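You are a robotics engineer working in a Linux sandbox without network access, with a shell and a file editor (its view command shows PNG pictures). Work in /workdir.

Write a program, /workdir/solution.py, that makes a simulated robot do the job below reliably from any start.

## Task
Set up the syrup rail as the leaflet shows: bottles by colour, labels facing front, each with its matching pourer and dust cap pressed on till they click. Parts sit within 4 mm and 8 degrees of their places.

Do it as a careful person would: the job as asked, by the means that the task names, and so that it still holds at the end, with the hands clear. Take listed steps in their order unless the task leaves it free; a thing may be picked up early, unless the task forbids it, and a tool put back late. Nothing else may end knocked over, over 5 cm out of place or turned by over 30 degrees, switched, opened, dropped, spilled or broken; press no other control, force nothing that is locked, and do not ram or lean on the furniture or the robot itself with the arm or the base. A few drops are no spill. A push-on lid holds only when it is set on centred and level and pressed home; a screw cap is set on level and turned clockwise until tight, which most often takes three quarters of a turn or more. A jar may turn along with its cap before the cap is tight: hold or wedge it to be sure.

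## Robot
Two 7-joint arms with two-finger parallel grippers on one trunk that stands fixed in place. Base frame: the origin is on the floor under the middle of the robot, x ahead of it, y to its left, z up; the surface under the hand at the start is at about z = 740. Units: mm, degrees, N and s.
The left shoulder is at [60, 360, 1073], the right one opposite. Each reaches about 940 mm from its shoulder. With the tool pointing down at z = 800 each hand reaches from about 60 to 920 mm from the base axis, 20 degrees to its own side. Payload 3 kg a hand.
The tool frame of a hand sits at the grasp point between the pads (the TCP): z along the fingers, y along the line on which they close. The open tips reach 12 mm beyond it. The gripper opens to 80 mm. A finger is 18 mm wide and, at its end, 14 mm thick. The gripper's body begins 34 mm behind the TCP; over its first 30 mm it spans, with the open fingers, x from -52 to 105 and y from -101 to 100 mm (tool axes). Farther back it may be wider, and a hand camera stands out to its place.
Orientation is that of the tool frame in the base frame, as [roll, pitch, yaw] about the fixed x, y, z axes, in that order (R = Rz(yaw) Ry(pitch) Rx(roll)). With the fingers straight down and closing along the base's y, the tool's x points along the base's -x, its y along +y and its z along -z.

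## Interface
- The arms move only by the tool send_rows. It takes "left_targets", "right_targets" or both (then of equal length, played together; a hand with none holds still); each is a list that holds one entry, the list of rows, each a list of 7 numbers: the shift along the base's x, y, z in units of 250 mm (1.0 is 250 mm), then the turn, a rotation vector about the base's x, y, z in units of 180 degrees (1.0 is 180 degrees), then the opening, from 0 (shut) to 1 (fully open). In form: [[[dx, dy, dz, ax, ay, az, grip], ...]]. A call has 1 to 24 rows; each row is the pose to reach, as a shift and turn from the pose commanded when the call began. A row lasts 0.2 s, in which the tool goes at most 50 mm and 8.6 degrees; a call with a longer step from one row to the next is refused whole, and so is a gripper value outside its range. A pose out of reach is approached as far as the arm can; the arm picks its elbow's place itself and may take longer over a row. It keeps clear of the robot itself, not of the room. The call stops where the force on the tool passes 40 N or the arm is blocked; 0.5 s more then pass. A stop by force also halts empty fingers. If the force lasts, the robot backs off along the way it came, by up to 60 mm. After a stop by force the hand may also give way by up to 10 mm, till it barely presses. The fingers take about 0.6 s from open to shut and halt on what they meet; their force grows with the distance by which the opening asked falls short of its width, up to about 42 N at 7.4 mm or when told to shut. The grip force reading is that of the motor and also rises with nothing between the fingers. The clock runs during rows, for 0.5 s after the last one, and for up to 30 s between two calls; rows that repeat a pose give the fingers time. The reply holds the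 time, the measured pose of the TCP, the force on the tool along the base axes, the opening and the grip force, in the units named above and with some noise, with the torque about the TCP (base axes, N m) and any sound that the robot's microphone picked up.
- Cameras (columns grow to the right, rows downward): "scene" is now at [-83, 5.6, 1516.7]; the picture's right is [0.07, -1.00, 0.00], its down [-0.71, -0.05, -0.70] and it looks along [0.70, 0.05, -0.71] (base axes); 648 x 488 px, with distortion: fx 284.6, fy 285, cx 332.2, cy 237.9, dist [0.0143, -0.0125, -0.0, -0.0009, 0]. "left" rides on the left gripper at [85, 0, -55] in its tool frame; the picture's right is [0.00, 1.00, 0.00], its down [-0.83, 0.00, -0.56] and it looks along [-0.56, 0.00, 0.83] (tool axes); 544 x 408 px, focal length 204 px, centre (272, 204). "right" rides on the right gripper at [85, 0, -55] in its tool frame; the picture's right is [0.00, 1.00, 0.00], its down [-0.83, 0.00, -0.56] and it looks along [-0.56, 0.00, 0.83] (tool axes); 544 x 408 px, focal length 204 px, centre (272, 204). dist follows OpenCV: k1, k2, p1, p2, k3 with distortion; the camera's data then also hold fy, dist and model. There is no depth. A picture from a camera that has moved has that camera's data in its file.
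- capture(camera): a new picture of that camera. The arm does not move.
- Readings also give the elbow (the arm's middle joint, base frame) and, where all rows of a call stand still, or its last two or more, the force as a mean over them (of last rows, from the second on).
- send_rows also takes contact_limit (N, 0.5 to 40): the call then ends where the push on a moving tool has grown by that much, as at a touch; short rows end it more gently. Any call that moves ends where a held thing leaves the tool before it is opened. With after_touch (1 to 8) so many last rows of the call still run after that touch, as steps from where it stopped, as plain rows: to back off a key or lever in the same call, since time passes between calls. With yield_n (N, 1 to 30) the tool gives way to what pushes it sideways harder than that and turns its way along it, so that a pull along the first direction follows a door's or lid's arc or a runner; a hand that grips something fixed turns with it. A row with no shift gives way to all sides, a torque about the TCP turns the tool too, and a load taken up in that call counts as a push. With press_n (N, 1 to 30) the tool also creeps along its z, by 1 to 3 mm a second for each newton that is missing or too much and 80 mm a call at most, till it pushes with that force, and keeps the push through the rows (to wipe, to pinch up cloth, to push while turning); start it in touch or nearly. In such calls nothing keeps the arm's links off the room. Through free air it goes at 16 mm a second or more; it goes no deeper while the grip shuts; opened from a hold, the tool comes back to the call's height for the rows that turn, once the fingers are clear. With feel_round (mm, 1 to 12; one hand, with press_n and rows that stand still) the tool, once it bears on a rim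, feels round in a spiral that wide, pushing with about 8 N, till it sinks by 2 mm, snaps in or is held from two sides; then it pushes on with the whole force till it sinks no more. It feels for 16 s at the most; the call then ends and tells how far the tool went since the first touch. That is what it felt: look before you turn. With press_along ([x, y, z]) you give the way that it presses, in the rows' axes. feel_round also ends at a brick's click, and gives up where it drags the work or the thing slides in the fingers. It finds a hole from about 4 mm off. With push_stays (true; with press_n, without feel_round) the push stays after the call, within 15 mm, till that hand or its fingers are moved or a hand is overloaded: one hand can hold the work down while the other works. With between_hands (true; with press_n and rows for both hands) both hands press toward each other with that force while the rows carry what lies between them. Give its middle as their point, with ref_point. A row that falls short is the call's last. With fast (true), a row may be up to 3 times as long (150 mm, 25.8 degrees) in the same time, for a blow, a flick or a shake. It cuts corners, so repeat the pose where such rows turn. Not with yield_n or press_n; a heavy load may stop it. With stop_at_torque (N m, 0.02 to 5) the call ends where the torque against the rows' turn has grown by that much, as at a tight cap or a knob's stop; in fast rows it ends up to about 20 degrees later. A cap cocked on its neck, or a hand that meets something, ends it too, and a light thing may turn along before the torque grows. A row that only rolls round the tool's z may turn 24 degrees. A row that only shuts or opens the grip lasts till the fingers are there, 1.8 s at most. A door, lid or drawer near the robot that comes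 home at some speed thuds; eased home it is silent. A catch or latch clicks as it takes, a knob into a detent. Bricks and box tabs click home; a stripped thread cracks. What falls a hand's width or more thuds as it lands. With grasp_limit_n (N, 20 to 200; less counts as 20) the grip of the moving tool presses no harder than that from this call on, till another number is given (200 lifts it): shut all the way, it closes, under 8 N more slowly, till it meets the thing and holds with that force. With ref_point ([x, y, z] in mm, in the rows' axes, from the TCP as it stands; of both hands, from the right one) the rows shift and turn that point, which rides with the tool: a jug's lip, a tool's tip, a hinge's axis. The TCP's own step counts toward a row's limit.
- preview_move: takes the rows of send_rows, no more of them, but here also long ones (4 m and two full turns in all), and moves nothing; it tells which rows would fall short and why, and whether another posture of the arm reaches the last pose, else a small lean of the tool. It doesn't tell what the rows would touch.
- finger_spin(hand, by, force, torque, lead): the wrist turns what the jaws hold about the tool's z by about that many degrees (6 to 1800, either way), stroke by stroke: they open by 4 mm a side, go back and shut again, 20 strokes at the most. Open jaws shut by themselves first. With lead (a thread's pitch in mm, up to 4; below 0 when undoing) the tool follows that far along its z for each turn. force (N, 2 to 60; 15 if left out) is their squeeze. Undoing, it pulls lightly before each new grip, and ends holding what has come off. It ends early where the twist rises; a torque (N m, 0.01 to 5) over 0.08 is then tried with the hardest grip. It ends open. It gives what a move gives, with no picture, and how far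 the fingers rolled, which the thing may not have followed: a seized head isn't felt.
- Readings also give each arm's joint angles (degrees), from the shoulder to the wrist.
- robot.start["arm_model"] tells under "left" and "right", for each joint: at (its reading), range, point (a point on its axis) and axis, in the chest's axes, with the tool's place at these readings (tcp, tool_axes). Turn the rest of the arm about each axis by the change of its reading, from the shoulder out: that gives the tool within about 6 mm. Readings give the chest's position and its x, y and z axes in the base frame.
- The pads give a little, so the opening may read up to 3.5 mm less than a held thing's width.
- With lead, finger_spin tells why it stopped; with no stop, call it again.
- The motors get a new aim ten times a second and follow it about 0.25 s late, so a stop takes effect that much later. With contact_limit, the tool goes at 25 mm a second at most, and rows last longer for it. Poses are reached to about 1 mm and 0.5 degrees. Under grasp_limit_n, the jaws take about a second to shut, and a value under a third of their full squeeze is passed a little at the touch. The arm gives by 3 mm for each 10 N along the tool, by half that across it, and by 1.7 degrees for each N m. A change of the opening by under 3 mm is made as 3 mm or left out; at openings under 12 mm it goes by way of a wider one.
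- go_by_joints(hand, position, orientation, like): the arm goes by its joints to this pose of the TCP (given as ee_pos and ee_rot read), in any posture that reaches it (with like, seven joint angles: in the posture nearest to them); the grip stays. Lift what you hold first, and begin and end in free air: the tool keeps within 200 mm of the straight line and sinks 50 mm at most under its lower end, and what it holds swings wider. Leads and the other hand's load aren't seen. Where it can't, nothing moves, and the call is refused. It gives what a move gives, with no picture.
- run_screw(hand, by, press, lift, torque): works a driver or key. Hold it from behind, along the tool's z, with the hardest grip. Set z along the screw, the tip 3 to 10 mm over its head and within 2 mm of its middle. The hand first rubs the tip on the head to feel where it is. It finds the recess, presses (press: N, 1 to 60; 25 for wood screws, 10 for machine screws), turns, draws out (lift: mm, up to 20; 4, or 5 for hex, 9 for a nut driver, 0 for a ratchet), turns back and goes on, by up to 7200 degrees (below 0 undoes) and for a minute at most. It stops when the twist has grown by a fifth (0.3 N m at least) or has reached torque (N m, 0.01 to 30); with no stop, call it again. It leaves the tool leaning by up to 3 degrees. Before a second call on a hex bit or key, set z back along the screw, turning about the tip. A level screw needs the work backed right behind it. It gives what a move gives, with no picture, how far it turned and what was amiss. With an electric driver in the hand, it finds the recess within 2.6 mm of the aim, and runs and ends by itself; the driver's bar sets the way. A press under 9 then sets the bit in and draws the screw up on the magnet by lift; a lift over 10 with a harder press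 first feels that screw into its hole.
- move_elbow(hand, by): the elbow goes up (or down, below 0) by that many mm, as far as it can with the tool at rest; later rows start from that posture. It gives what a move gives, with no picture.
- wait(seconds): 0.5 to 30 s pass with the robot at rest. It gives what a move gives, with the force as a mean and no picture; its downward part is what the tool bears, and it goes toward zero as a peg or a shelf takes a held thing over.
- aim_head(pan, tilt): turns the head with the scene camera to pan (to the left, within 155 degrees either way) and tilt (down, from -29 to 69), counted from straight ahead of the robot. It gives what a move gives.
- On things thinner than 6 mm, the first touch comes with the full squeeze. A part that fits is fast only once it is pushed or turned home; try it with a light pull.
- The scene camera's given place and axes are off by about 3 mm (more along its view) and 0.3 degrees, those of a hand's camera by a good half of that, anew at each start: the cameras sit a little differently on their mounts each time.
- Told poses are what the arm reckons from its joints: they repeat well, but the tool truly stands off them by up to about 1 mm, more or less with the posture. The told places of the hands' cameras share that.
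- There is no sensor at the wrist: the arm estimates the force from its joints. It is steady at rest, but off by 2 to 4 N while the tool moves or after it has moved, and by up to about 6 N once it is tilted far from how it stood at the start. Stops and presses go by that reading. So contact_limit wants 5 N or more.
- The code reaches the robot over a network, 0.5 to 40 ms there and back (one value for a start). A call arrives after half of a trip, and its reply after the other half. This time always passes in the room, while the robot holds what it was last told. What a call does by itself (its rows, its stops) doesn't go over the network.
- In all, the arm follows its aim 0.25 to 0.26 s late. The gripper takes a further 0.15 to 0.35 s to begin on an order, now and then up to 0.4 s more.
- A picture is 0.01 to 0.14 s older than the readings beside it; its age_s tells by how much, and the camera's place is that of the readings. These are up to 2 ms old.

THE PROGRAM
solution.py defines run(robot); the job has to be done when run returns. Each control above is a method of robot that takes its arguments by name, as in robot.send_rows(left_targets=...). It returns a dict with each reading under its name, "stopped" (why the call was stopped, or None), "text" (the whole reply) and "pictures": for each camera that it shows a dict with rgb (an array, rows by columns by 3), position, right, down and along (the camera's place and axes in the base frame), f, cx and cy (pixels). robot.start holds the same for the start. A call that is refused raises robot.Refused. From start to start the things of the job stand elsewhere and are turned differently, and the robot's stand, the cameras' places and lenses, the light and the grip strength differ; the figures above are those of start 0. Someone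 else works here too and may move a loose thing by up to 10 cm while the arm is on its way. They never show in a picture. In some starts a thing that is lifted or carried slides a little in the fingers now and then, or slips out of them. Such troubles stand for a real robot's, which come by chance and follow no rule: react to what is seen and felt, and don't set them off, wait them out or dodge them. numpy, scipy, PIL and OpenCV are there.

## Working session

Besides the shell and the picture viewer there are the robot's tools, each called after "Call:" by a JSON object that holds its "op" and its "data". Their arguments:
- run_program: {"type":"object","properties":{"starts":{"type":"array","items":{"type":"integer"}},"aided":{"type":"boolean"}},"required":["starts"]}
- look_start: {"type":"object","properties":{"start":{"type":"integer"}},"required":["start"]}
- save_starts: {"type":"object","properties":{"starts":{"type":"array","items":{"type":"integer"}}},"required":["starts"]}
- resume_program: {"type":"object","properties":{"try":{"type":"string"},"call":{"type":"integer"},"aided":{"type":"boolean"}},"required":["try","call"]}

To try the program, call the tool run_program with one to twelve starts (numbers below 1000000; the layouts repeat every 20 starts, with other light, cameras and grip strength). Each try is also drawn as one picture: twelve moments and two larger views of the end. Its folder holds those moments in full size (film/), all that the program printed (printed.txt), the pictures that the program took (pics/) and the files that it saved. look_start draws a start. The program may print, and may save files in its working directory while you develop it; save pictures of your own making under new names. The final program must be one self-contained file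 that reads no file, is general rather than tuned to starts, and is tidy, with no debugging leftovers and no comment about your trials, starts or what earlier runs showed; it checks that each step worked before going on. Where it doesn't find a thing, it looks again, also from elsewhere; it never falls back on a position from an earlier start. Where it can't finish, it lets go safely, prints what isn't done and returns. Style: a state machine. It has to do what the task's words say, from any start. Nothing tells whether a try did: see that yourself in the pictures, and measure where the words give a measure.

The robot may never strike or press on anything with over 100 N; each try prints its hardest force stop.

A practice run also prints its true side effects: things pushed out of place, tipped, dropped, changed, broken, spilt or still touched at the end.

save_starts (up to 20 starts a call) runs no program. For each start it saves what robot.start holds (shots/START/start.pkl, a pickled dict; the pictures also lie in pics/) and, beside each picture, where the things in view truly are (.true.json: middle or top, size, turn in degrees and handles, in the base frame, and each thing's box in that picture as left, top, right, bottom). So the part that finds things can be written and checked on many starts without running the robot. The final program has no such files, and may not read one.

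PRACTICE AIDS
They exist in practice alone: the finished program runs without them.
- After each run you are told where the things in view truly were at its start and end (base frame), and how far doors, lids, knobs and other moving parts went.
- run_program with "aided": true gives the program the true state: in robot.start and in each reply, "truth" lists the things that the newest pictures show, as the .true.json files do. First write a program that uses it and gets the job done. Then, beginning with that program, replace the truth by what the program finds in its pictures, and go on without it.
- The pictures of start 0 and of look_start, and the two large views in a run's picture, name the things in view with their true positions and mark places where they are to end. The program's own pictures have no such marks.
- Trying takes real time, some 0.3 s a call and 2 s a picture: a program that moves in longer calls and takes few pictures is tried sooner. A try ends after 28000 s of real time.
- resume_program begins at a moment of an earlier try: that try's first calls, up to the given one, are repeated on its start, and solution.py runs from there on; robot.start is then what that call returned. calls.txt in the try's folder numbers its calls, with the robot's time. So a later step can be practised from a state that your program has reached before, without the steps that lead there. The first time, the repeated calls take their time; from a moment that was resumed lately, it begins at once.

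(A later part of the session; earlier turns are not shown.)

View /workdir/v/m1.png

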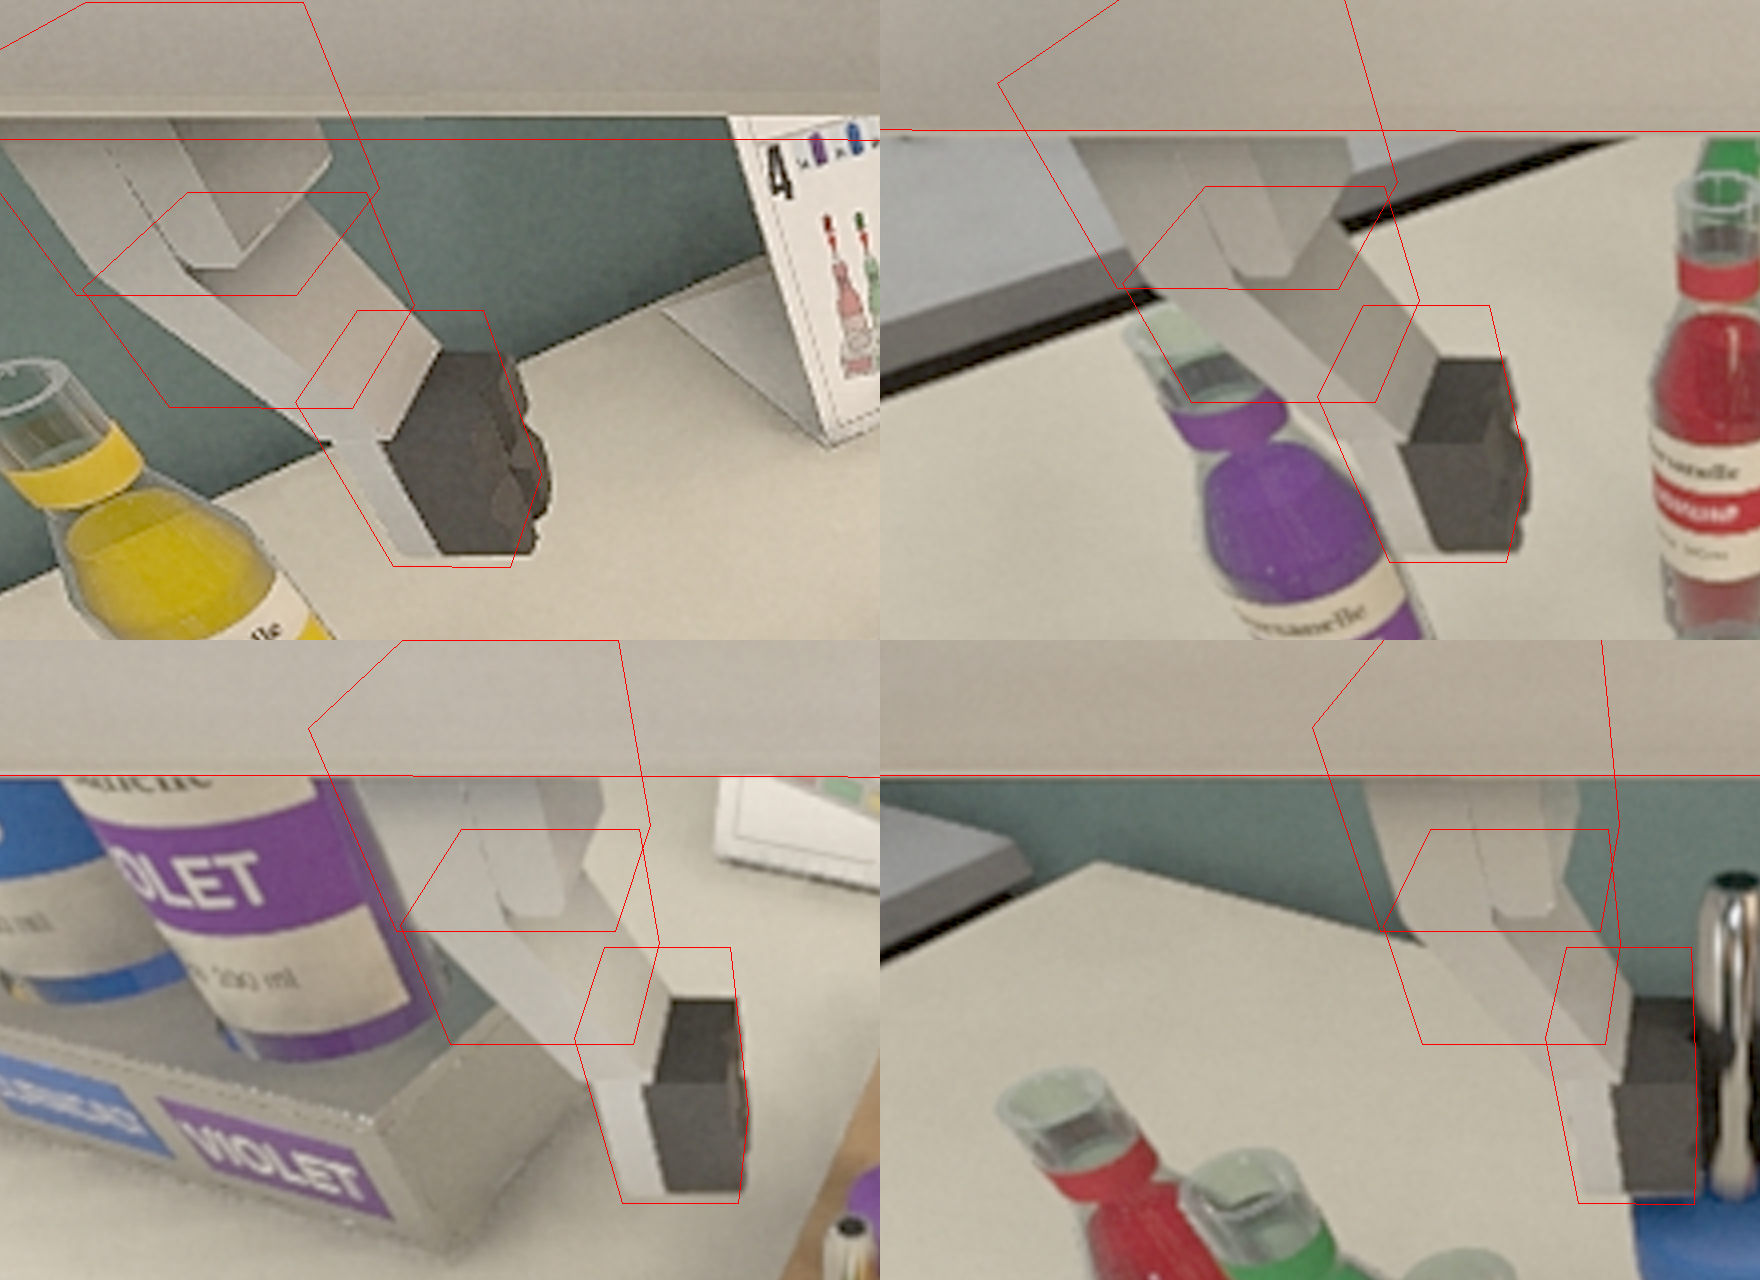

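```bash
cd /workdir; ls; ls src dev runs; wc -l src/* dev/*; cat src/a_world.py
```

```text
dev
pics
runs
shots
solution.py
src
start0
v
dev:
aided_eyes.py
base.py
build.sh
data.py
e1.py
e2.py
e3.py
e4.py
hooks.py
mont.py
moved.py
simplan.py
t1.py
tools.py

runs:
002_start0
003_start0
004_start0
005_start0
006_start0
007_start0
008_start0
009_start0
010_start0
011_start1
011_start2
011_start3
011_start4
011_start5
011_start6
012_start10
012_start11
012_start12
012_start13
012_start3
012_start7
012_start8
012_start9
013_start14
013_start15
013_start16
013_start17
013_start18
013_start19
013_start21
013_start23
013_start28
013_start30

src:
a_world.py
b_arm.py
c_plan.py
e_job.py
  212 src/a_world.py
  239 src/b_arm.py
  230 src/c_plan.py
  277 src/e_job.py
   51 dev/aided_eyes.py
   49 dev/base.py
    8 dev/build.sh
   20 dev/data.py
   26 dev/e1.py
   69 dev/e2.py
   19 dev/e3.py
   43 dev/e4.py
   52 dev/hooks.py
   10 dev/mont.py
   12 dev/moved.py
   47 dev/simplan.py
   16 dev/t1.py
   26 dev/tools.py
 1406 total
"""Sets up the syrup rail: bottles, then pourers, then dust caps, as the leaflet shows.

Lengths are in mm and angles in degrees, in the base frame. A tool pose is
[x, y, z, azimuth, tilt]: the fingers always close along a level line, the hand camera
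looks toward the azimuth, and the fingers lean that way by the tilt.
"""
import enum
import itertools
import math
from dataclasses import dataclass

import cv2
import numpy as np
from scipy import ndimage
from scipy.sparse.csgraph import dijkstra
from scipy.spatial.transform import Rotation

# --------------------------------------------------------------------------------------
# The things on the table
# --------------------------------------------------------------------------------------

TABLE_Z = 740.0
UP = np.array([0.0, 0.0, 1.0])
COLOURS = ("red", "green", "yellow", "blue", "purple")
KINDS = ("bottle", "pourer", "cap")  # in the order of the leaflet's steps

RAIL_SIZE = (360.0, 76.0, 44.0)
RAIL_FLOOR = 6.0
POCKET_RADIUS = 28.0
POCKETS = (-140.0, -70.0, 0.0, 70.0, 140.0)
TRAY_SIZE = (260.0, 110.0, 24.0)
TRAY_SLOTS = (-104.0, -52.0, 0.0, 52.0, 104.0)
LEAFLET_WIDTH, LEAFLET_LEAN, LEAFLET_FOOT, LEAFLET_TOP = 420.0, 150.0, 5.0, 266.0


@dataclass(frozen=True)
class Shape:
    """A turned part. Heights count from the face that it rests on."""
    outline: tuple      # (height, radius) from bottom to top
    grip_height: float  # where the TCP goes on its axis
    width: float        # what the fingers close on
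    opening: float      # finger gap on the way to it
    entry: float        # how far above its seat it first meets what it goes into


SHAPES = {
    "bottle": Shape(((0, 26), (114, 26), (142, 14), (168, 14)), 157, 27, 54, 38),
    "pourer": Shape(((-18.5, 8), (0, 8), (0, 14.5), (11, 14.5), (14, 4), (50, 4)), 29, 8, 28, 18.5),
    "cap": Shape(((0, 8), (22, 8), (26, 3)), 17.5, 16, 34, 17),
}
SEAT_HEIGHT = {"pourer": 168.0, "cap": 33.0}  # above the base of the part below


def unit(vector):
    return vector / np.linalg.norm(vector, axis=-1, keepdims=True)


def wrap(angle):
    return (angle + 180.0) % 360.0 - 180.0


def heading(angle):
    """The level unit vector(s) that point toward an azimuth."""
    a = np.radians(angle)
    return np.stack([np.cos(a), np.sin(a), np.zeros_like(a)], -1)


def bearing(vector):
    return np.degrees(np.arctan2(vector[..., 1], vector[..., 0]))


def spin(angle):
    return np.stack([heading(angle), heading(angle + 90.0), UP], -1)


def tool_axes(azimuth, tilt):
    """Rotation matrices whose columns are the tool's x, y and z."""
    azimuth, tilt = np.broadcast_arrays(np.asarray(azimuth, float), np.radians(tilt))
    z = heading(azimuth) * np.sin(tilt)[..., None] - UP * np.cos(tilt)[..., None]
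    y = heading(azimuth + 90.0)
    return np.stack([np.cross(y, z), y, z], -1)


def spread(start, end, step):
    return np.linspace(start, end, int(math.ceil(np.linalg.norm(np.subtract(end, start)) / step)) + 1)


def ring(height, radius, count):
    return heading(np.arange(count) * 360.0 / count) * radius + UP * height


def skin_of(outline):
    """Points that cover a turned surface and its top."""
    line = np.array(outline + ((outline[-1][0], 0),), float)
    levels = np.vstack([spread(a, b, 8.0) for a, b in zip(line, line[1:])])
    return np.vstack([ring(h, r, max(6, int(r))) for h, r in np.unique(levels, axis=0)])


SKINS = {kind: skin_of(shape.outline) for kind, shape in SHAPES.items()}


@dataclass(eq=False)
class Part:
    """A bottle, pourer or cap. The frame's z is its axis, and x is where a label faces."""
    kind: str
    colour: str
    base: np.ndarray = None
    frame: np.ndarray = None
    label_known: bool = False
    done: bool = False
    tries: int = 0

    def __str__(self):
        return f"{self.colour} {self.kind}"

    @property
    def shape(self):
        return SHAPES[self.kind]

    @property
    def axis(self):
        return self.frame[:, 2]

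    @property
    def upright(self):
        return self.axis[2] > math.cos(math.radians(25))

    @property
    def facing(self):
        return float(bearing(self.frame[:, 0]))

    def at(self, height):
        return self.base + height * self.axis

    def moved(self, base, frame):
        return Part(self.kind, self.colour, np.array(base, float), frame, self.label_known)

    def skin(self):
        return SKINS[self.kind] @ self.frame.T + self.base


@dataclass(eq=False)
class Block:
    """The rail or the tray: a box on the table. The rail's tags are on its -y side."""
    size: tuple
    place: np.ndarray  # x, y, yaw

    def points(self, local):
        return np.asarray(local, float) @ spin(self.place[2]).T + [*self.place[:2], TABLE_Z]

    def local(self, points):
        return (points - np.array([*self.place[:2], TABLE_Z])) @ spin(self.place[2])

    def corners(self):
        x, y, z = self.size
        return self.points(list(itertools.product((-x / 2, x / 2), (-y / 2, y / 2), (0, z))))

    def skin(self):
        x, y, z = self.size
        grid = np.array(list(itertools.product(
            spread(-x / 2, x / 2, 10), spread(-y / 2, y / 2, 10), spread(0, z, 12))))
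        outside = (abs(grid[:, 0]) == x / 2) | (abs(grid[:, 1]) == y / 2) | (grid[:, 2] == z)
        return self.points(grid[outside])


class Leaflet(Block):
    """A sheet that leans back toward its +x; its place is the middle of the lower edge."""

    def __init__(self, place):
        super().__init__((LEAFLET_LEAN, LEAFLET_WIDTH, LEAFLET_TOP), place)

    def corners(self):
        return self.points([(x, side * LEAFLET_WIDTH / 2, z) for side in (-1, 1)
                            for x, z in ((0, LEAFLET_FOOT), (LEAFLET_LEAN, LEAFLET_TOP))])

    def skin(self):
        a, b, c, _ = self.corners()
        return (spread(a, b, 14)[:, None] + spread(0 * a, c - a, 14)).reshape(-1, 3)


class World:
    """What is known about the table."""

    def __init__(self):
        self.parts = {(kind, colour): Part(kind, colour) for kind in KINDS for colour in COLOURS}
        self.rail = self.tray = self.leaflet = None
        self.pockets = {}     # colour: place along the rail
        self.tray_holes = []  # in the tray's axes

    def things(self):
        blocks = [block for block in (self.rail, self.tray, self.leaflet) if block]
        return blocks + [part for part in self.parts.values() if part.base is not None]

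    @property
    def front(self):
        return self.rail.place[2] - 90.0

    def below(self, part):
        """What a part is set into or onto."""
        if part.kind == "bottle":
            return self.rail
        return self.parts[KINDS[KINDS.index(part.kind) - 1], part.colour]

    def seat(self, part):
        """The part as it is to end up."""
        if part.kind == "bottle":
            base = self.rail.points((self.pockets[part.colour], 0, RAIL_FLOOR))
        else:
            base = self.below(part).at(SEAT_HEIGHT[part.kind])
        return part.moved(base, spin(self.front))
```

```bash
cd /workdir; cat src/b_arm.py
```

```text
# --------------------------------------------------------------------------------------
# The arms
# --------------------------------------------------------------------------------------

FULL_GAP = 80.0
CAMERA_PLACE, CAMERA_ALONG = np.array([85.0, 0.0, -55.0]), np.array([-0.56, 0.0, 0.83])
# Boxes in the tool's axes, mirrored in y: x from, x to, y from, y to, z from, z to.
HAND_BOXES = np.array([
    (-20, 20, -102, 102, -42, -34), (-26, 26, -103, 103, -60, -42), (-32, 32, -105, 105, -125, -60),
    (-55, -31, -17, 17, -83, -42), (31, 76, -8, 8, -100, -66), (75, 112, -17, 17, -84, -45),
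    (-46, 46, -46, 46, -260, -100), (-45, 45, -93, 93, -162, -110)], float)
# The same for a finger, with y counted from the face of its pad.
FINGER_BOXES = np.array([
    (-9, 9, 0, 14, -9, 12), (-10, 10, 8, 26, -20, -9), (-11, 11, 7, 26, -34, -20)], float)
WRIST_RADIUS, WRIST_HALF_LENGTH, FOREARM_RADIUS = 62.0, 60.0, 88.0


class Hitch(Exception):
    """A step did not go as it should."""


def gripper_boxes(gap):
    return np.vstack([FINGER_BOXES + np.array([0, 0, 1, 1, 0, 0]) * gap / 2, HAND_BOXES])


def box_corners(boxes):
    return np.array([list(itertools.product(b[:2], b[2:4], b[4:])) for b in boxes])


def segment_distance(points, a, b):
    share = np.clip((points - a) @ (b - a) / ((b - a) @ (b - a)), 0, 1)
    return np.linalg.norm(points - a - share[:, None] * (b - a), axis=1)


def line_of_poses(start, end, step, turn_step):
    """Evenly spaced poses after start, up to end."""
    change = np.subtract(end, start)
    count = max(1, math.ceil(max(np.linalg.norm(change[:3]) / step, np.hypot(*change[3:]) / turn_step)))
    return np.linspace(start, end, count + 1)[1:]


def path_of_poses(corners, step, turn_step):
    return np.vstack([line_of_poses(a, b, step, turn_step) for a, b in zip(corners, corners[1:])])


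def raised(pose, by):
    return pose + np.array([0, 0, by, 0, 0])


class Kinematics:
    """Joint angles for tool poses, from the arm's own model, with the elbow kept high."""

    PREFERENCE = np.array([0.0, 0.0, 30.0, 0.0, 3.0, 0.0, 0.0])
    STRAIGHT_ELBOW = 40.0

    def __init__(self, model, chest_place, chest_axes, tool):
        self.at = np.array(model["at"])
        self.range = np.array(model["range"])
        self.range[3, 0] = self.STRAIGHT_ELBOW
        self.points = np.array(model["point"]) @ chest_axes + chest_place
        self.axes = unit(np.array(model["axis"]) @ chest_axes)
        self.tcp = np.array(model["tcp"]) @ chest_axes + chest_place
        self.tool = tool
        self.shoulder = self.points[1]
        self.sense = -np.sign(self.axes[0, 2])  # the two arms are mirror images

    def forward(self, angles):
        """TCPs, tool axes, and each joint's point and axis, for many postures."""
        turn = np.tile(np.eye(3), (len(angles), 1, 1))
        shift = np.zeros((len(angles), 3))
        points, axes = [], []
        for joint, change in enumerate((angles - self.at).T):
            axis, point = turn @ self.axes[joint], turn @ self.points[joint] + shift
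            step = Rotation.from_rotvec(axis * change[:, None], degrees=True).as_matrix()
            turn, shift = step @ turn, np.einsum("nij,nj->ni", step, shift - point) + point
            points.append(point)
            axes.append(axis)
        return turn @ self.tcp + shift, turn @ self.tool, np.stack(points, 1), np.stack(axes, 1)

    def twist(self, poses):
        """Roughly the last joint's angle."""
        return self.sense * (poses[..., 3] - bearing(poses[..., :3] - self.shoulder))

    def within_twist(self, poses):
        """The same poses, with each azimuth counted the way round that the wrist can turn."""
        poses, middle = np.array(poses, float), self.range[6].mean()
        twist = self.twist(poses)
        poses[..., 3] += self.sense * (wrap(twist - middle) + middle - twist)
        return poses

    def solve(self, poses):
        """For each pose: the room left to the joints' ends (below 0: out of reach), joint points and axes."""
        goal_axes = tool_axes(poses[:, 3], poses[:, 4])
        rest = np.tile([0.0, 25.0, 0.0, 105.0, 0.0, 45.0, 0.0], (len(poses), 1))
        rest[:, 0] = -self.sense * bearing(poses[:, :3] - self.shoulder)
        rest[:, 6] = self.twist(poses)
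        angles = rest.copy()
        for _ in range(30):
            tcp, tool, points, axes = self.forward(angles)
            turn = Rotation.from_matrix(goal_axes @ tool.transpose(0, 2, 1)).as_rotvec()
            error = np.hstack([poses[:, :3] - tcp, 200.0 * turn])
            slope = np.concatenate([np.cross(axes, tcp[:, None] - points), 200.0 * axes], 2)
            pull = np.einsum("njk,nk->nj", slope, error) + self.PREFERENCE * np.radians(rest - angles)
            damping = np.diag(self.PREFERENCE + 60.0)
            step = np.linalg.solve(slope @ slope.transpose(0, 2, 1) + damping, pull[..., None])[..., 0]
            angles += np.degrees(step / np.maximum(1.0, abs(step).max(1, keepdims=True) / 0.35))
            angles[:, 3] = np.maximum(angles[:, 3], self.STRAIGHT_ELBOW - 5.0)
        room = np.minimum(angles - self.range[:, 0], self.range[:, 1] - angles)
        room -= [8.0, 8.0, 8.0, 0.0, 8.0, 8.0, 8.0]
        return np.where(np.linalg.norm(error, axis=1) < 2.0, room.min(1), -1.0), points, axes


class Arm:
    """One arm: its readings, the pose that it was last told, and what it holds."""

    ROWS_PER_CALL = 24

    def __init__(self, robot, side):
        self.robot, self.side = robot, side
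        self.held = self.held_base = self.held_frame = None
        self.read(robot.start)
        self.kinematics = Kinematics(robot.start["arm_model"][side], np.array(robot.start["chest position"]),
                                     np.array(robot.start["chest axes"]), self.axes)
        self.grip = 1.0
        self.aim_place, self.aim_axes = self.place, self.axes
        self.camera_shift = np.zeros(3)
        outward = self.kinematics.sense
        self.park_pose = np.array([400.0, outward * 560.0, 1160.0, 0.0, 0.0])

    def read(self, reply):
        self.place = np.array(reply[f"{self.side}_ee_pos"])
        self.axes = Rotation.from_euler("xyz", reply[f"{self.side}_ee_rot"], degrees=True).as_matrix()
        self.force = np.array(reply[f"{self.side}_ft_force"])
        self.angles = np.array(reply[f"{self.side}_joint angles"])
        self.gap = reply[f"{self.side}_finger_gap"]
        self.heard = " ".join(line for line in reply["text"].splitlines() if line.startswith("heard"))
        if self.held:
            self.held.base = self.place + self.axes @ self.held_base
            self.held.frame = self.axes @ self.held_frame

    @property
    def pose(self):
        azimuth = bearing(self.axes[:, 1]) - 90.0
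        tilt = math.degrees(math.atan2(self.axes[:, 2] @ heading(azimuth), -self.axes[2, 2]))
        pose = np.array([*self.place, azimuth, tilt])
        off = self.angles[6] - self.kinematics.twist(pose)
        pose[3] += self.kinematics.sense * (off - wrap(off))
        return pose

    @property
    def parked(self):
        return np.linalg.norm(self.place - self.park_pose[:3]) < 20.0

    def hold(self, part):
        """Notes how a part lies in the hand; from now on it rides with the tool."""
        self.held = part
        self.held_base = self.axes.T @ (part.base - self.place)
        self.held_frame = self.axes.T @ part.frame

    def pose_to_bring(self, base, azimuth):
        """The tool pose at which the held part stands upright on a given point."""
        tilt = math.degrees(math.atan2(-self.held_frame[0, 2], -self.held_frame[2, 2]))
        return np.array([*(base - tool_axes(azimuth, tilt) @ self.held_base), azimuth, tilt])

    def rows(self, poses):
        turns = Rotation.from_matrix(tool_axes(poses[:, 3], poses[:, 4]) @ self.aim_axes.T).as_rotvec() / math.pi
        for before, turn in zip(turns, turns[1:]):
            if np.linalg.norm(turn - before) > 1.0:  # past half a turn: keep counting the same way round
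                turn -= 2.0 * unit(turn)
        shifts = (poses[:, :3] - self.aim_place) / 250.0
        return np.hstack([shifts, turns, np.full((len(poses), 1), self.grip)]).tolist()

    def send(self, rows, **options):
        reply = self.robot.send_rows(**{f"{self.side}_targets": [rows]}, **options)
        self.read(reply)
        return reply

    def follow(self, corners, step=35.0, turn_step=7.0, **options):
        """Moves in straight lines through poses. Returns why it was stopped, or None."""
        poses = path_of_poses([self.pose, *corners], step, turn_step)
        poses = np.vstack([poses, poses[-1]])
        for first in range(0, len(poses), self.ROWS_PER_CALL):
            part = poses[first:first + self.ROWS_PER_CALL]
            stopped = self.send(self.rows(part), **options)["stopped"]
            self.aim_place, self.aim_axes = part[-1, :3], tool_axes(*part[-1, 3:])
            off = np.linalg.norm(self.place - self.aim_place)
            off_turn = math.degrees(Rotation.from_matrix(self.axes @ self.aim_axes.T).magnitude())
            if stopped or off > 2.0 or off_turn > 1.0:
                self.aim_place, self.aim_axes = self.place, self.axes
            else:
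                self.aim_place = self.aim_place + 0.25 * (self.place - self.aim_place)
            if stopped or off > 10.0 or off_turn > 4.0:
                return stopped or "out of reach"
        return None

    def move(self, *corners, **options):
        """Moves through free air and makes sure of arriving."""
        for _ in range(3):
            stopped = self.follow(corners, **options)
            if stopped:
                raise Hitch(f"the {self.side} arm was stopped: {stopped}")
            off = self.pose - corners[-1]
            if np.linalg.norm(off[:3]) < 2.0 and np.hypot(wrap(off[3]), off[4]) < 1.0:
                return
            corners = corners[-1:]
        raise Hitch(f"the {self.side} arm fell short")

    def raise_elbow(self):
        """The elbow creeps sideways over many moves, which uses up the joints' range."""
        if abs(self.angles[2]) > 20.0:
            self.read(self.robot.move_elbow(hand=self.side, by=150.0))
            self.aim_place, self.aim_axes = self.place, self.axes

    def lower(self, pose, step=2.0, limit=5.5):
        """Goes gently to a pose. Returns whether it touched something on the way."""
        return self.follow([pose], step=step, contact_limit=limit) is not None

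    def set_gap(self, gap):
        self.grip = min(1.0, gap / FULL_GAP)
        self.send([[0.0] * 6 + [self.grip]] * 3)

    def press(self, force):
        """Pushes straight down. Returns whether something clicked."""
        self.send([[0.0] * 6 + [self.grip]] * 8, press_n=force, press_along=[0.0, 0.0, -1.0])
        return "snap" in self.heard or "click" in self.heard

    def back_off(self, height):
        """Goes straight up. After a push the arm's aim lies below the tool, hence the long first row."""
        start = self.pose
        self.send([[0.0, 0.0, rise / 250.0, 0.0, 0.0, 0.0, self.grip] for rise in (28.0, 40.0, 40.0)])
        self.aim_place, self.aim_axes = self.place, self.axes
        self.follow([raised(start, height)])

    def can_follow(self, corners):
        poses = path_of_poses([self.pose, *corners], 150.0, 40.0)
        reply = self.robot.preview_move(**{f"{self.side}_targets": [self.rows(poses[:self.ROWS_PER_CALL])]})
        return "fall short" not in reply["text"]
```

```bash
cd /workdir; cat src/c_plan.py
```

```text
# --------------------------------------------------------------------------------------
# Planning: where the hand fits, which grasp serves both ends of a transfer, which way to go
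# --------------------------------------------------------------------------------------

GRASP_SPINS = np.arange(0.0, 360.0, 15.0)
GRASP_TILTS = np.array([0.0, -15.0, -25.0, -35.0, -45.0, 15.0, 25.0, 35.0])
LYING_TILTS = np.array([-55.0, -65.0, -75.0, -90.0, 50.0, 60.0])
LIFT = {"bottle": 55.0, "pourer": 45.0, "cap": 45.0}
LEAST_CLEARANCE, TRAVEL_CLEARANCE = 1.5, 22.0
RELAY_COST, SWITCH_COST = 70.0, 8.0
RISES = (30.0, 60.0, 100.0, 140.0, 190.0)
POSE_WEIGHTS, CORNER_COST = np.array([1.0, 1.0, 1.0, 1.5, 2.0]), 40.0
VIEW_TILTS = (-15.0, 0.0, 15.0)


class Obstacles:
    """The things on the table as points, to be held against the hand, the arm and the load."""

    def __init__(self, things):
        self.points = np.vstack([thing.skin() for thing in things])
        self.low = np.concatenate([np.full(len(thing.skin()), isinstance(thing, Block)
                                           and not isinstance(thing, Leaflet)) for thing in things])

    def distances(self, pose, gap, joints, joint_axes):
        """How far each point is from the hand and the arm, and the hand from the table."""
        axes, boxes = tool_axes(pose[3], pose[4]), gripper_boxes(gap)
        local = (self.points - pose[:3]) @ axes
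        local[:, 1] = abs(local[:, 1])
        near = (abs(local[:, 0] - 30) < 125) & (local[:, 1] < 145) & (local[:, 2] < 55)
        outside = np.maximum(boxes[:, 0::2] - local[near, None], local[near, None] - boxes[:, 1::2])
        distance = np.full(len(local), 40.0)
        distance[near] = outside.max(2).min(1)
        elbow, wrist, across = joints[3], joints[5], joint_axes[5] * WRIST_HALF_LENGTH
        forearm_end = wrist + 100.0 * unit(elbow - wrist)
        high = self.points[:, 2] > min(wrist[2], elbow[2]) - 170.0
        links = np.minimum(segment_distance(self.points[high], wrist - across, wrist + across) - WRIST_RADIUS,
                           segment_distance(self.points[high], forearm_end, elbow) - FOREARM_RADIUS)
        distance[high] = np.minimum(distance[high], links)
        lowest = min((box_corners(boxes) @ axes[2]).min() + pose[2], wrist[2] - abs(across[2]) - WRIST_RADIUS)
        return distance, lowest - TABLE_Z

    def load_clearance(self, part):
        offset = self.points - part.base
        height = offset @ part.axis
        radius = np.linalg.norm(offset - height[:, None] * part.axis, axis=1)
        heights, radii = np.array(part.shape.outline).T
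        beyond = np.maximum(heights[0] - height, height - heights[-1])
        ends = part.base[2] + heights[[0, -1]] * part.axis[2] - radii.max() * np.hypot(*part.axis[:2])
        return min(np.maximum(radius - radii.max(), beyond).min(), ends.min() - TABLE_Z)

    def sight_clearance(self, eye, target):
        return segment_distance(self.points[~self.low], eye, target + 25.0 * unit(eye - target)).min()


@dataclass
class Transfer:
    arm: Arm
    pick: np.ndarray   # the tool pose at which the part is grasped
    goal: Part         # the part as it is to be set down
    azimuth: float     # of the tool as it sets the part down
    final: bool        # whether that is its seat, or a stop on the way
    cost: float


class Planner:
    def __init__(self, world, arms):
        self.world, self.arms = world, arms

    def obstacles(self, *but):
        return Obstacles([thing for thing in self.world.things() if thing not in but])

    def pose_costs(self, arm, poses, gap, lift, obstacles, target):
        """How awkward each pose is; infinite where the hand can't get there from above."""
        poses = arm.kinematics.within_twist(poses)
        room, joints, joint_axes = arm.kinematics.solve(np.vstack([poses, raised(poses, lift)]))
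        room = room.reshape(2, -1).min(0)
        costs = np.full(len(poses), np.inf)
        for i in np.flatnonzero(room > 0):
            pose = poses[i]
            distance, over_table = obstacles.distances(pose, gap, joints[i], joint_axes[i])
            if min(distance.min(), over_table) < LEAST_CLEARANCE:
                continue
            eye = pose[:3] + tool_axes(pose[3], pose[4]) @ CAMERA_PLACE + UP * lift / 2
            costs[i] = (0.4 * abs(pose[4]) + 0.5 * max(pose[4], 0.0) + 0.6 * max(0.0, 25.0 - room[i])
                        + 2.5 * max(0.0, 14.0 - distance[~obstacles.low].min())
                        + 0.5 * max(0.0, 16.0 - obstacles.sight_clearance(eye, target))
                        + 0.02 * abs(arm.kinematics.twist(pose)))
        return costs, poses

    def standing_grasps(self, arm, part, tilts, obstacles):
        """Costs and poses of the grasps of an upright part, by tilt and by spin from its x."""
        point = part.at(part.shape.grip_height)
        if np.linalg.norm(point - arm.kinematics.shoulder) > 1000.0:
            return np.full((len(tilts), len(GRASP_SPINS)), np.inf), None
        poses = [(*point, part.facing + turn, tilt) for tilt in tilts for turn in GRASP_SPINS]
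        costs, poses = self.pose_costs(arm, poses, part.shape.opening, LIFT[part.kind], obstacles, point)
        return costs.reshape(len(tilts), -1), poses.reshape(len(tilts), -1, 5)

    def stops(self, part):
        """Places where a part can be set down on the way, to be taken anew."""
        world = self.world
        others = [p for p in world.parts.values() if p is not part and p.base is not None]
        if part.kind == "pourer":
            holes = world.tray.points(world.tray_holes)
            return [hole for hole in holes if all(np.linalg.norm(p.base - hole) > 25 for p in others)]
        taken = np.vstack([thing.skin() for thing in world.things() if thing is not part])[:, :2]
        spots = np.array(list(itertools.product(range(400, 780, 25), range(-250, 520, 25), [TABLE_Z])))
        free = np.array([np.linalg.norm(taken - spot[:2], axis=1).min() for spot in spots])
        way = segment_distance(spots, part.base, world.seat(part).base + UP)
        reach = np.array([np.linalg.norm(spots[:, :2] - arm.kinematics.shoulder[:2], axis=1) for arm in self.arms])
        reach = reach.min(0) if part.kind == "bottle" else reach.max(0)
        merit = 3.0 * np.minimum(free, 110.0) - 0.3 * way - abs(reach - 640.0)
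        chosen = []
        for i in np.argsort(-merit):
            if free[i] > 60.0 and len(chosen) < 3 and all(np.linalg.norm(spots[i] - c) > 80 for c in chosen):
                chosen.append(spots[i])
        return chosen

    def transfers(self, part):
        """Ways to move a part toward its seat, the best first."""
        obstacles, seat = self.obstacles(part), self.world.seat(part)
        at_seat = self.obstacles(part, *([] if part.kind == "bottle" else [self.world.below(part)]))
        keyed = part.kind == "bottle"
        picks = {arm: self.standing_grasps(arm, part, GRASP_TILTS, obstacles) for arm in self.arms}
        puts = {arm: self.standing_grasps(arm, seat, GRASP_TILTS, at_seat)[0] for arm in self.arms}
        found = []

        def consider(arm, costs, goal, final):
            """costs[tilt, spin at the pick, spin at the put]"""
            for tilt, layer in enumerate(costs):
                for first, second in zip(*np.unravel_index(np.argsort(layer, axis=None)[:3], layer.shape)):
                    if np.isfinite(layer[first, second]):
                        target = goal(first, second)
                        azimuth = seat.facing + GRASP_SPINS[second] if final else GRASP_SPINS[second]
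                        found.append(Transfer(arm, picks[arm][1][tilt, first], target, azimuth, final,
                                              layer[first, second] + (SWITCH_COST if arm.parked else 0.0)))

        same_spin = np.where(np.eye(len(GRASP_SPINS)), 0.0, np.inf if keyed else 0.0)
        for arm in self.arms:
            consider(arm, picks[arm][0][:, :, None] + puts[arm][:, None, :] + same_spin, lambda *_: seat, True)
        if min((transfer.cost for transfer in found), default=np.inf) > RELAY_COST:
            for base in self.stops(part):
                there = {arm: self.standing_grasps(arm, part.moved(base, np.eye(3)), GRASP_TILTS, obstacles)[0]
                         for arm in self.arms}
                # The cost of going on from the stop, for each way that the part may face there.
                onward = np.array([min((np.roll(there[arm], -turn, 1)[:, :, None] + puts[arm][:, None, :]
                                        + same_spin).min() for arm in self.arms) for turn in range(len(GRASP_SPINS))])
                index = np.arange(len(GRASP_SPINS))
                onward = onward[(index[None, :] - index[:, None]) % len(index)] + RELAY_COST / 2
                for arm in self.arms:
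                    consider(arm, picks[arm][0][:, :, None] + there[arm][:, None, :] + onward,
                             lambda first, second: part.moved(base, spin(GRASP_SPINS[second] - GRASP_SPINS[first])),
                             False)
        return sorted(found, key=lambda transfer: transfer.cost)

    def viewpoints(self, target, distances, preference, but=()):
        """Arms and tool poses from which a hand camera looks at a point, the best first.

        preference gives a cost for each azimuth of the camera.
        """
        obstacles, in_the_way = self.obstacles(), self.obstacles(*but)
        choices = np.array(list(itertools.product(np.arange(0.0, 360.0, 15.0), VIEW_TILTS, distances)))
        choices = choices[np.isfinite(preference(choices[:, 0]))]
        azimuth, tilt, distance = choices.T
        axes = tool_axes(azimuth, tilt)
        eyes = target - distance[:, None] * (axes @ CAMERA_ALONG)
        found = []
        for arm in self.arms:
            poses = arm.kinematics.within_twist(np.column_stack([eyes - axes @ CAMERA_PLACE, azimuth, tilt]))
            room, joints, joint_axes = arm.kinematics.solve(poses)
            for i in np.flatnonzero(room > 3.0):
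                if self.clearance(obstacles, poses[i], joints[i], joint_axes[i], FULL_GAP, None) > TRAVEL_CLEARANCE:
                    cost = (preference(azimuth[i]) + 0.3 * abs(tilt[i]) + 0.1 * distance[i]
                            + 0.6 * max(0.0, 25.0 - room[i]) + 0.03 * abs(poses[i, 3] - arm.pose[3])
                            + 2.0 * max(0.0, 30.0 - in_the_way.sight_clearance(eyes[i], target))
                            + (SWITCH_COST if arm.parked else 0.0))
                    found.append((cost, arm, poses[i]))
        return [(arm, pose) for _, arm, pose in sorted(found, key=lambda entry: entry[0])]

    def routes(self, arm, start, goal, gap, load=None):
        """Ways that are clear and in reach, as lists of corners, the shortest first.

        load is the carried part with its base and frame in the tool's axes.
        """
        kinematics, shoulder = arm.kinematics, arm.kinematics.shoulder[:2]
        goal = kinematics.within_twist(goal)
        obstacles = self.obstacles(*([load[0]] if load else []))

        def passable(poses, upright=False):
            # Near its ends the way may come as close to things as the ends themselves do.
            from_ends = np.minimum(*(np.linalg.norm((poses - end) * POSE_WEIGHTS, axis=1) for end in (start, goal)))
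            needed = np.minimum(TRAVEL_CLEARANCE, 5.0 + 0.4 * from_ends)
            for pose, room, joints, joint_axes, way, need in zip(poses, *kinematics.solve(poses), from_ends, needed):
                yield (room >= 0 or way < 25.0) and (
                    upright or self.clearance(obstacles, pose, joints, joint_axes, gap, load) >= need)

        stops = [raised(end, rise) for end in (start, goal) for rise in RISES]
        for share, radius, height in itertools.product((0.0, 0.5, 1.0), (480.0, 620.0), (1030.0, 1130.0)):
            pose = start + share * (goal - start)
            stops.append(np.array([*(shoulder + radius * unit(pose[:2] - shoulder)), height, *pose[3:]]))
        stops = np.array(stops)
        nodes = np.vstack([start, goal, stops[list(passable(stops))]])
        lengths = np.linalg.norm((nodes[:, None] - nodes) * POSE_WEIGHTS, axis=2) + CORNER_COST
        checked = set()
        while (before := dijkstra(lengths, indices=1, return_predecessors=True)[1])[0] >= 0:
            path = [0]
            while path[-1] != 1:
                path.append(before[path[-1]])
            legs = list(zip(path, path[1:]))
            for a, b in legs:
                upright = abs(nodes[a] - nodes[b])[[0, 1, 3, 4]].max() < 3.0
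                if (a, b) not in checked and not all(passable(line_of_poses(nodes[a], nodes[b], 15.0, 6.0), upright)):
                    break
                checked.add((a, b))
            else:
                yield list(nodes[path[1:]])
                a, b = max(legs, key=lambda leg: lengths[leg])
            lengths[a, b] = lengths[b, a] = np.inf

    @staticmethod
    def clearance(obstacles, pose, joints, joint_axes, gap, load):
        distance, over_table = obstacles.distances(pose, gap, joints, joint_axes)
        least = min(distance.min(), over_table)
        if load:
            part, base, frame = load
            axes = tool_axes(pose[3], pose[4])
            least = min(least, obstacles.load_clearance(part.moved(pose[:3] + axes @ base, axes @ frame)))
        return least
```

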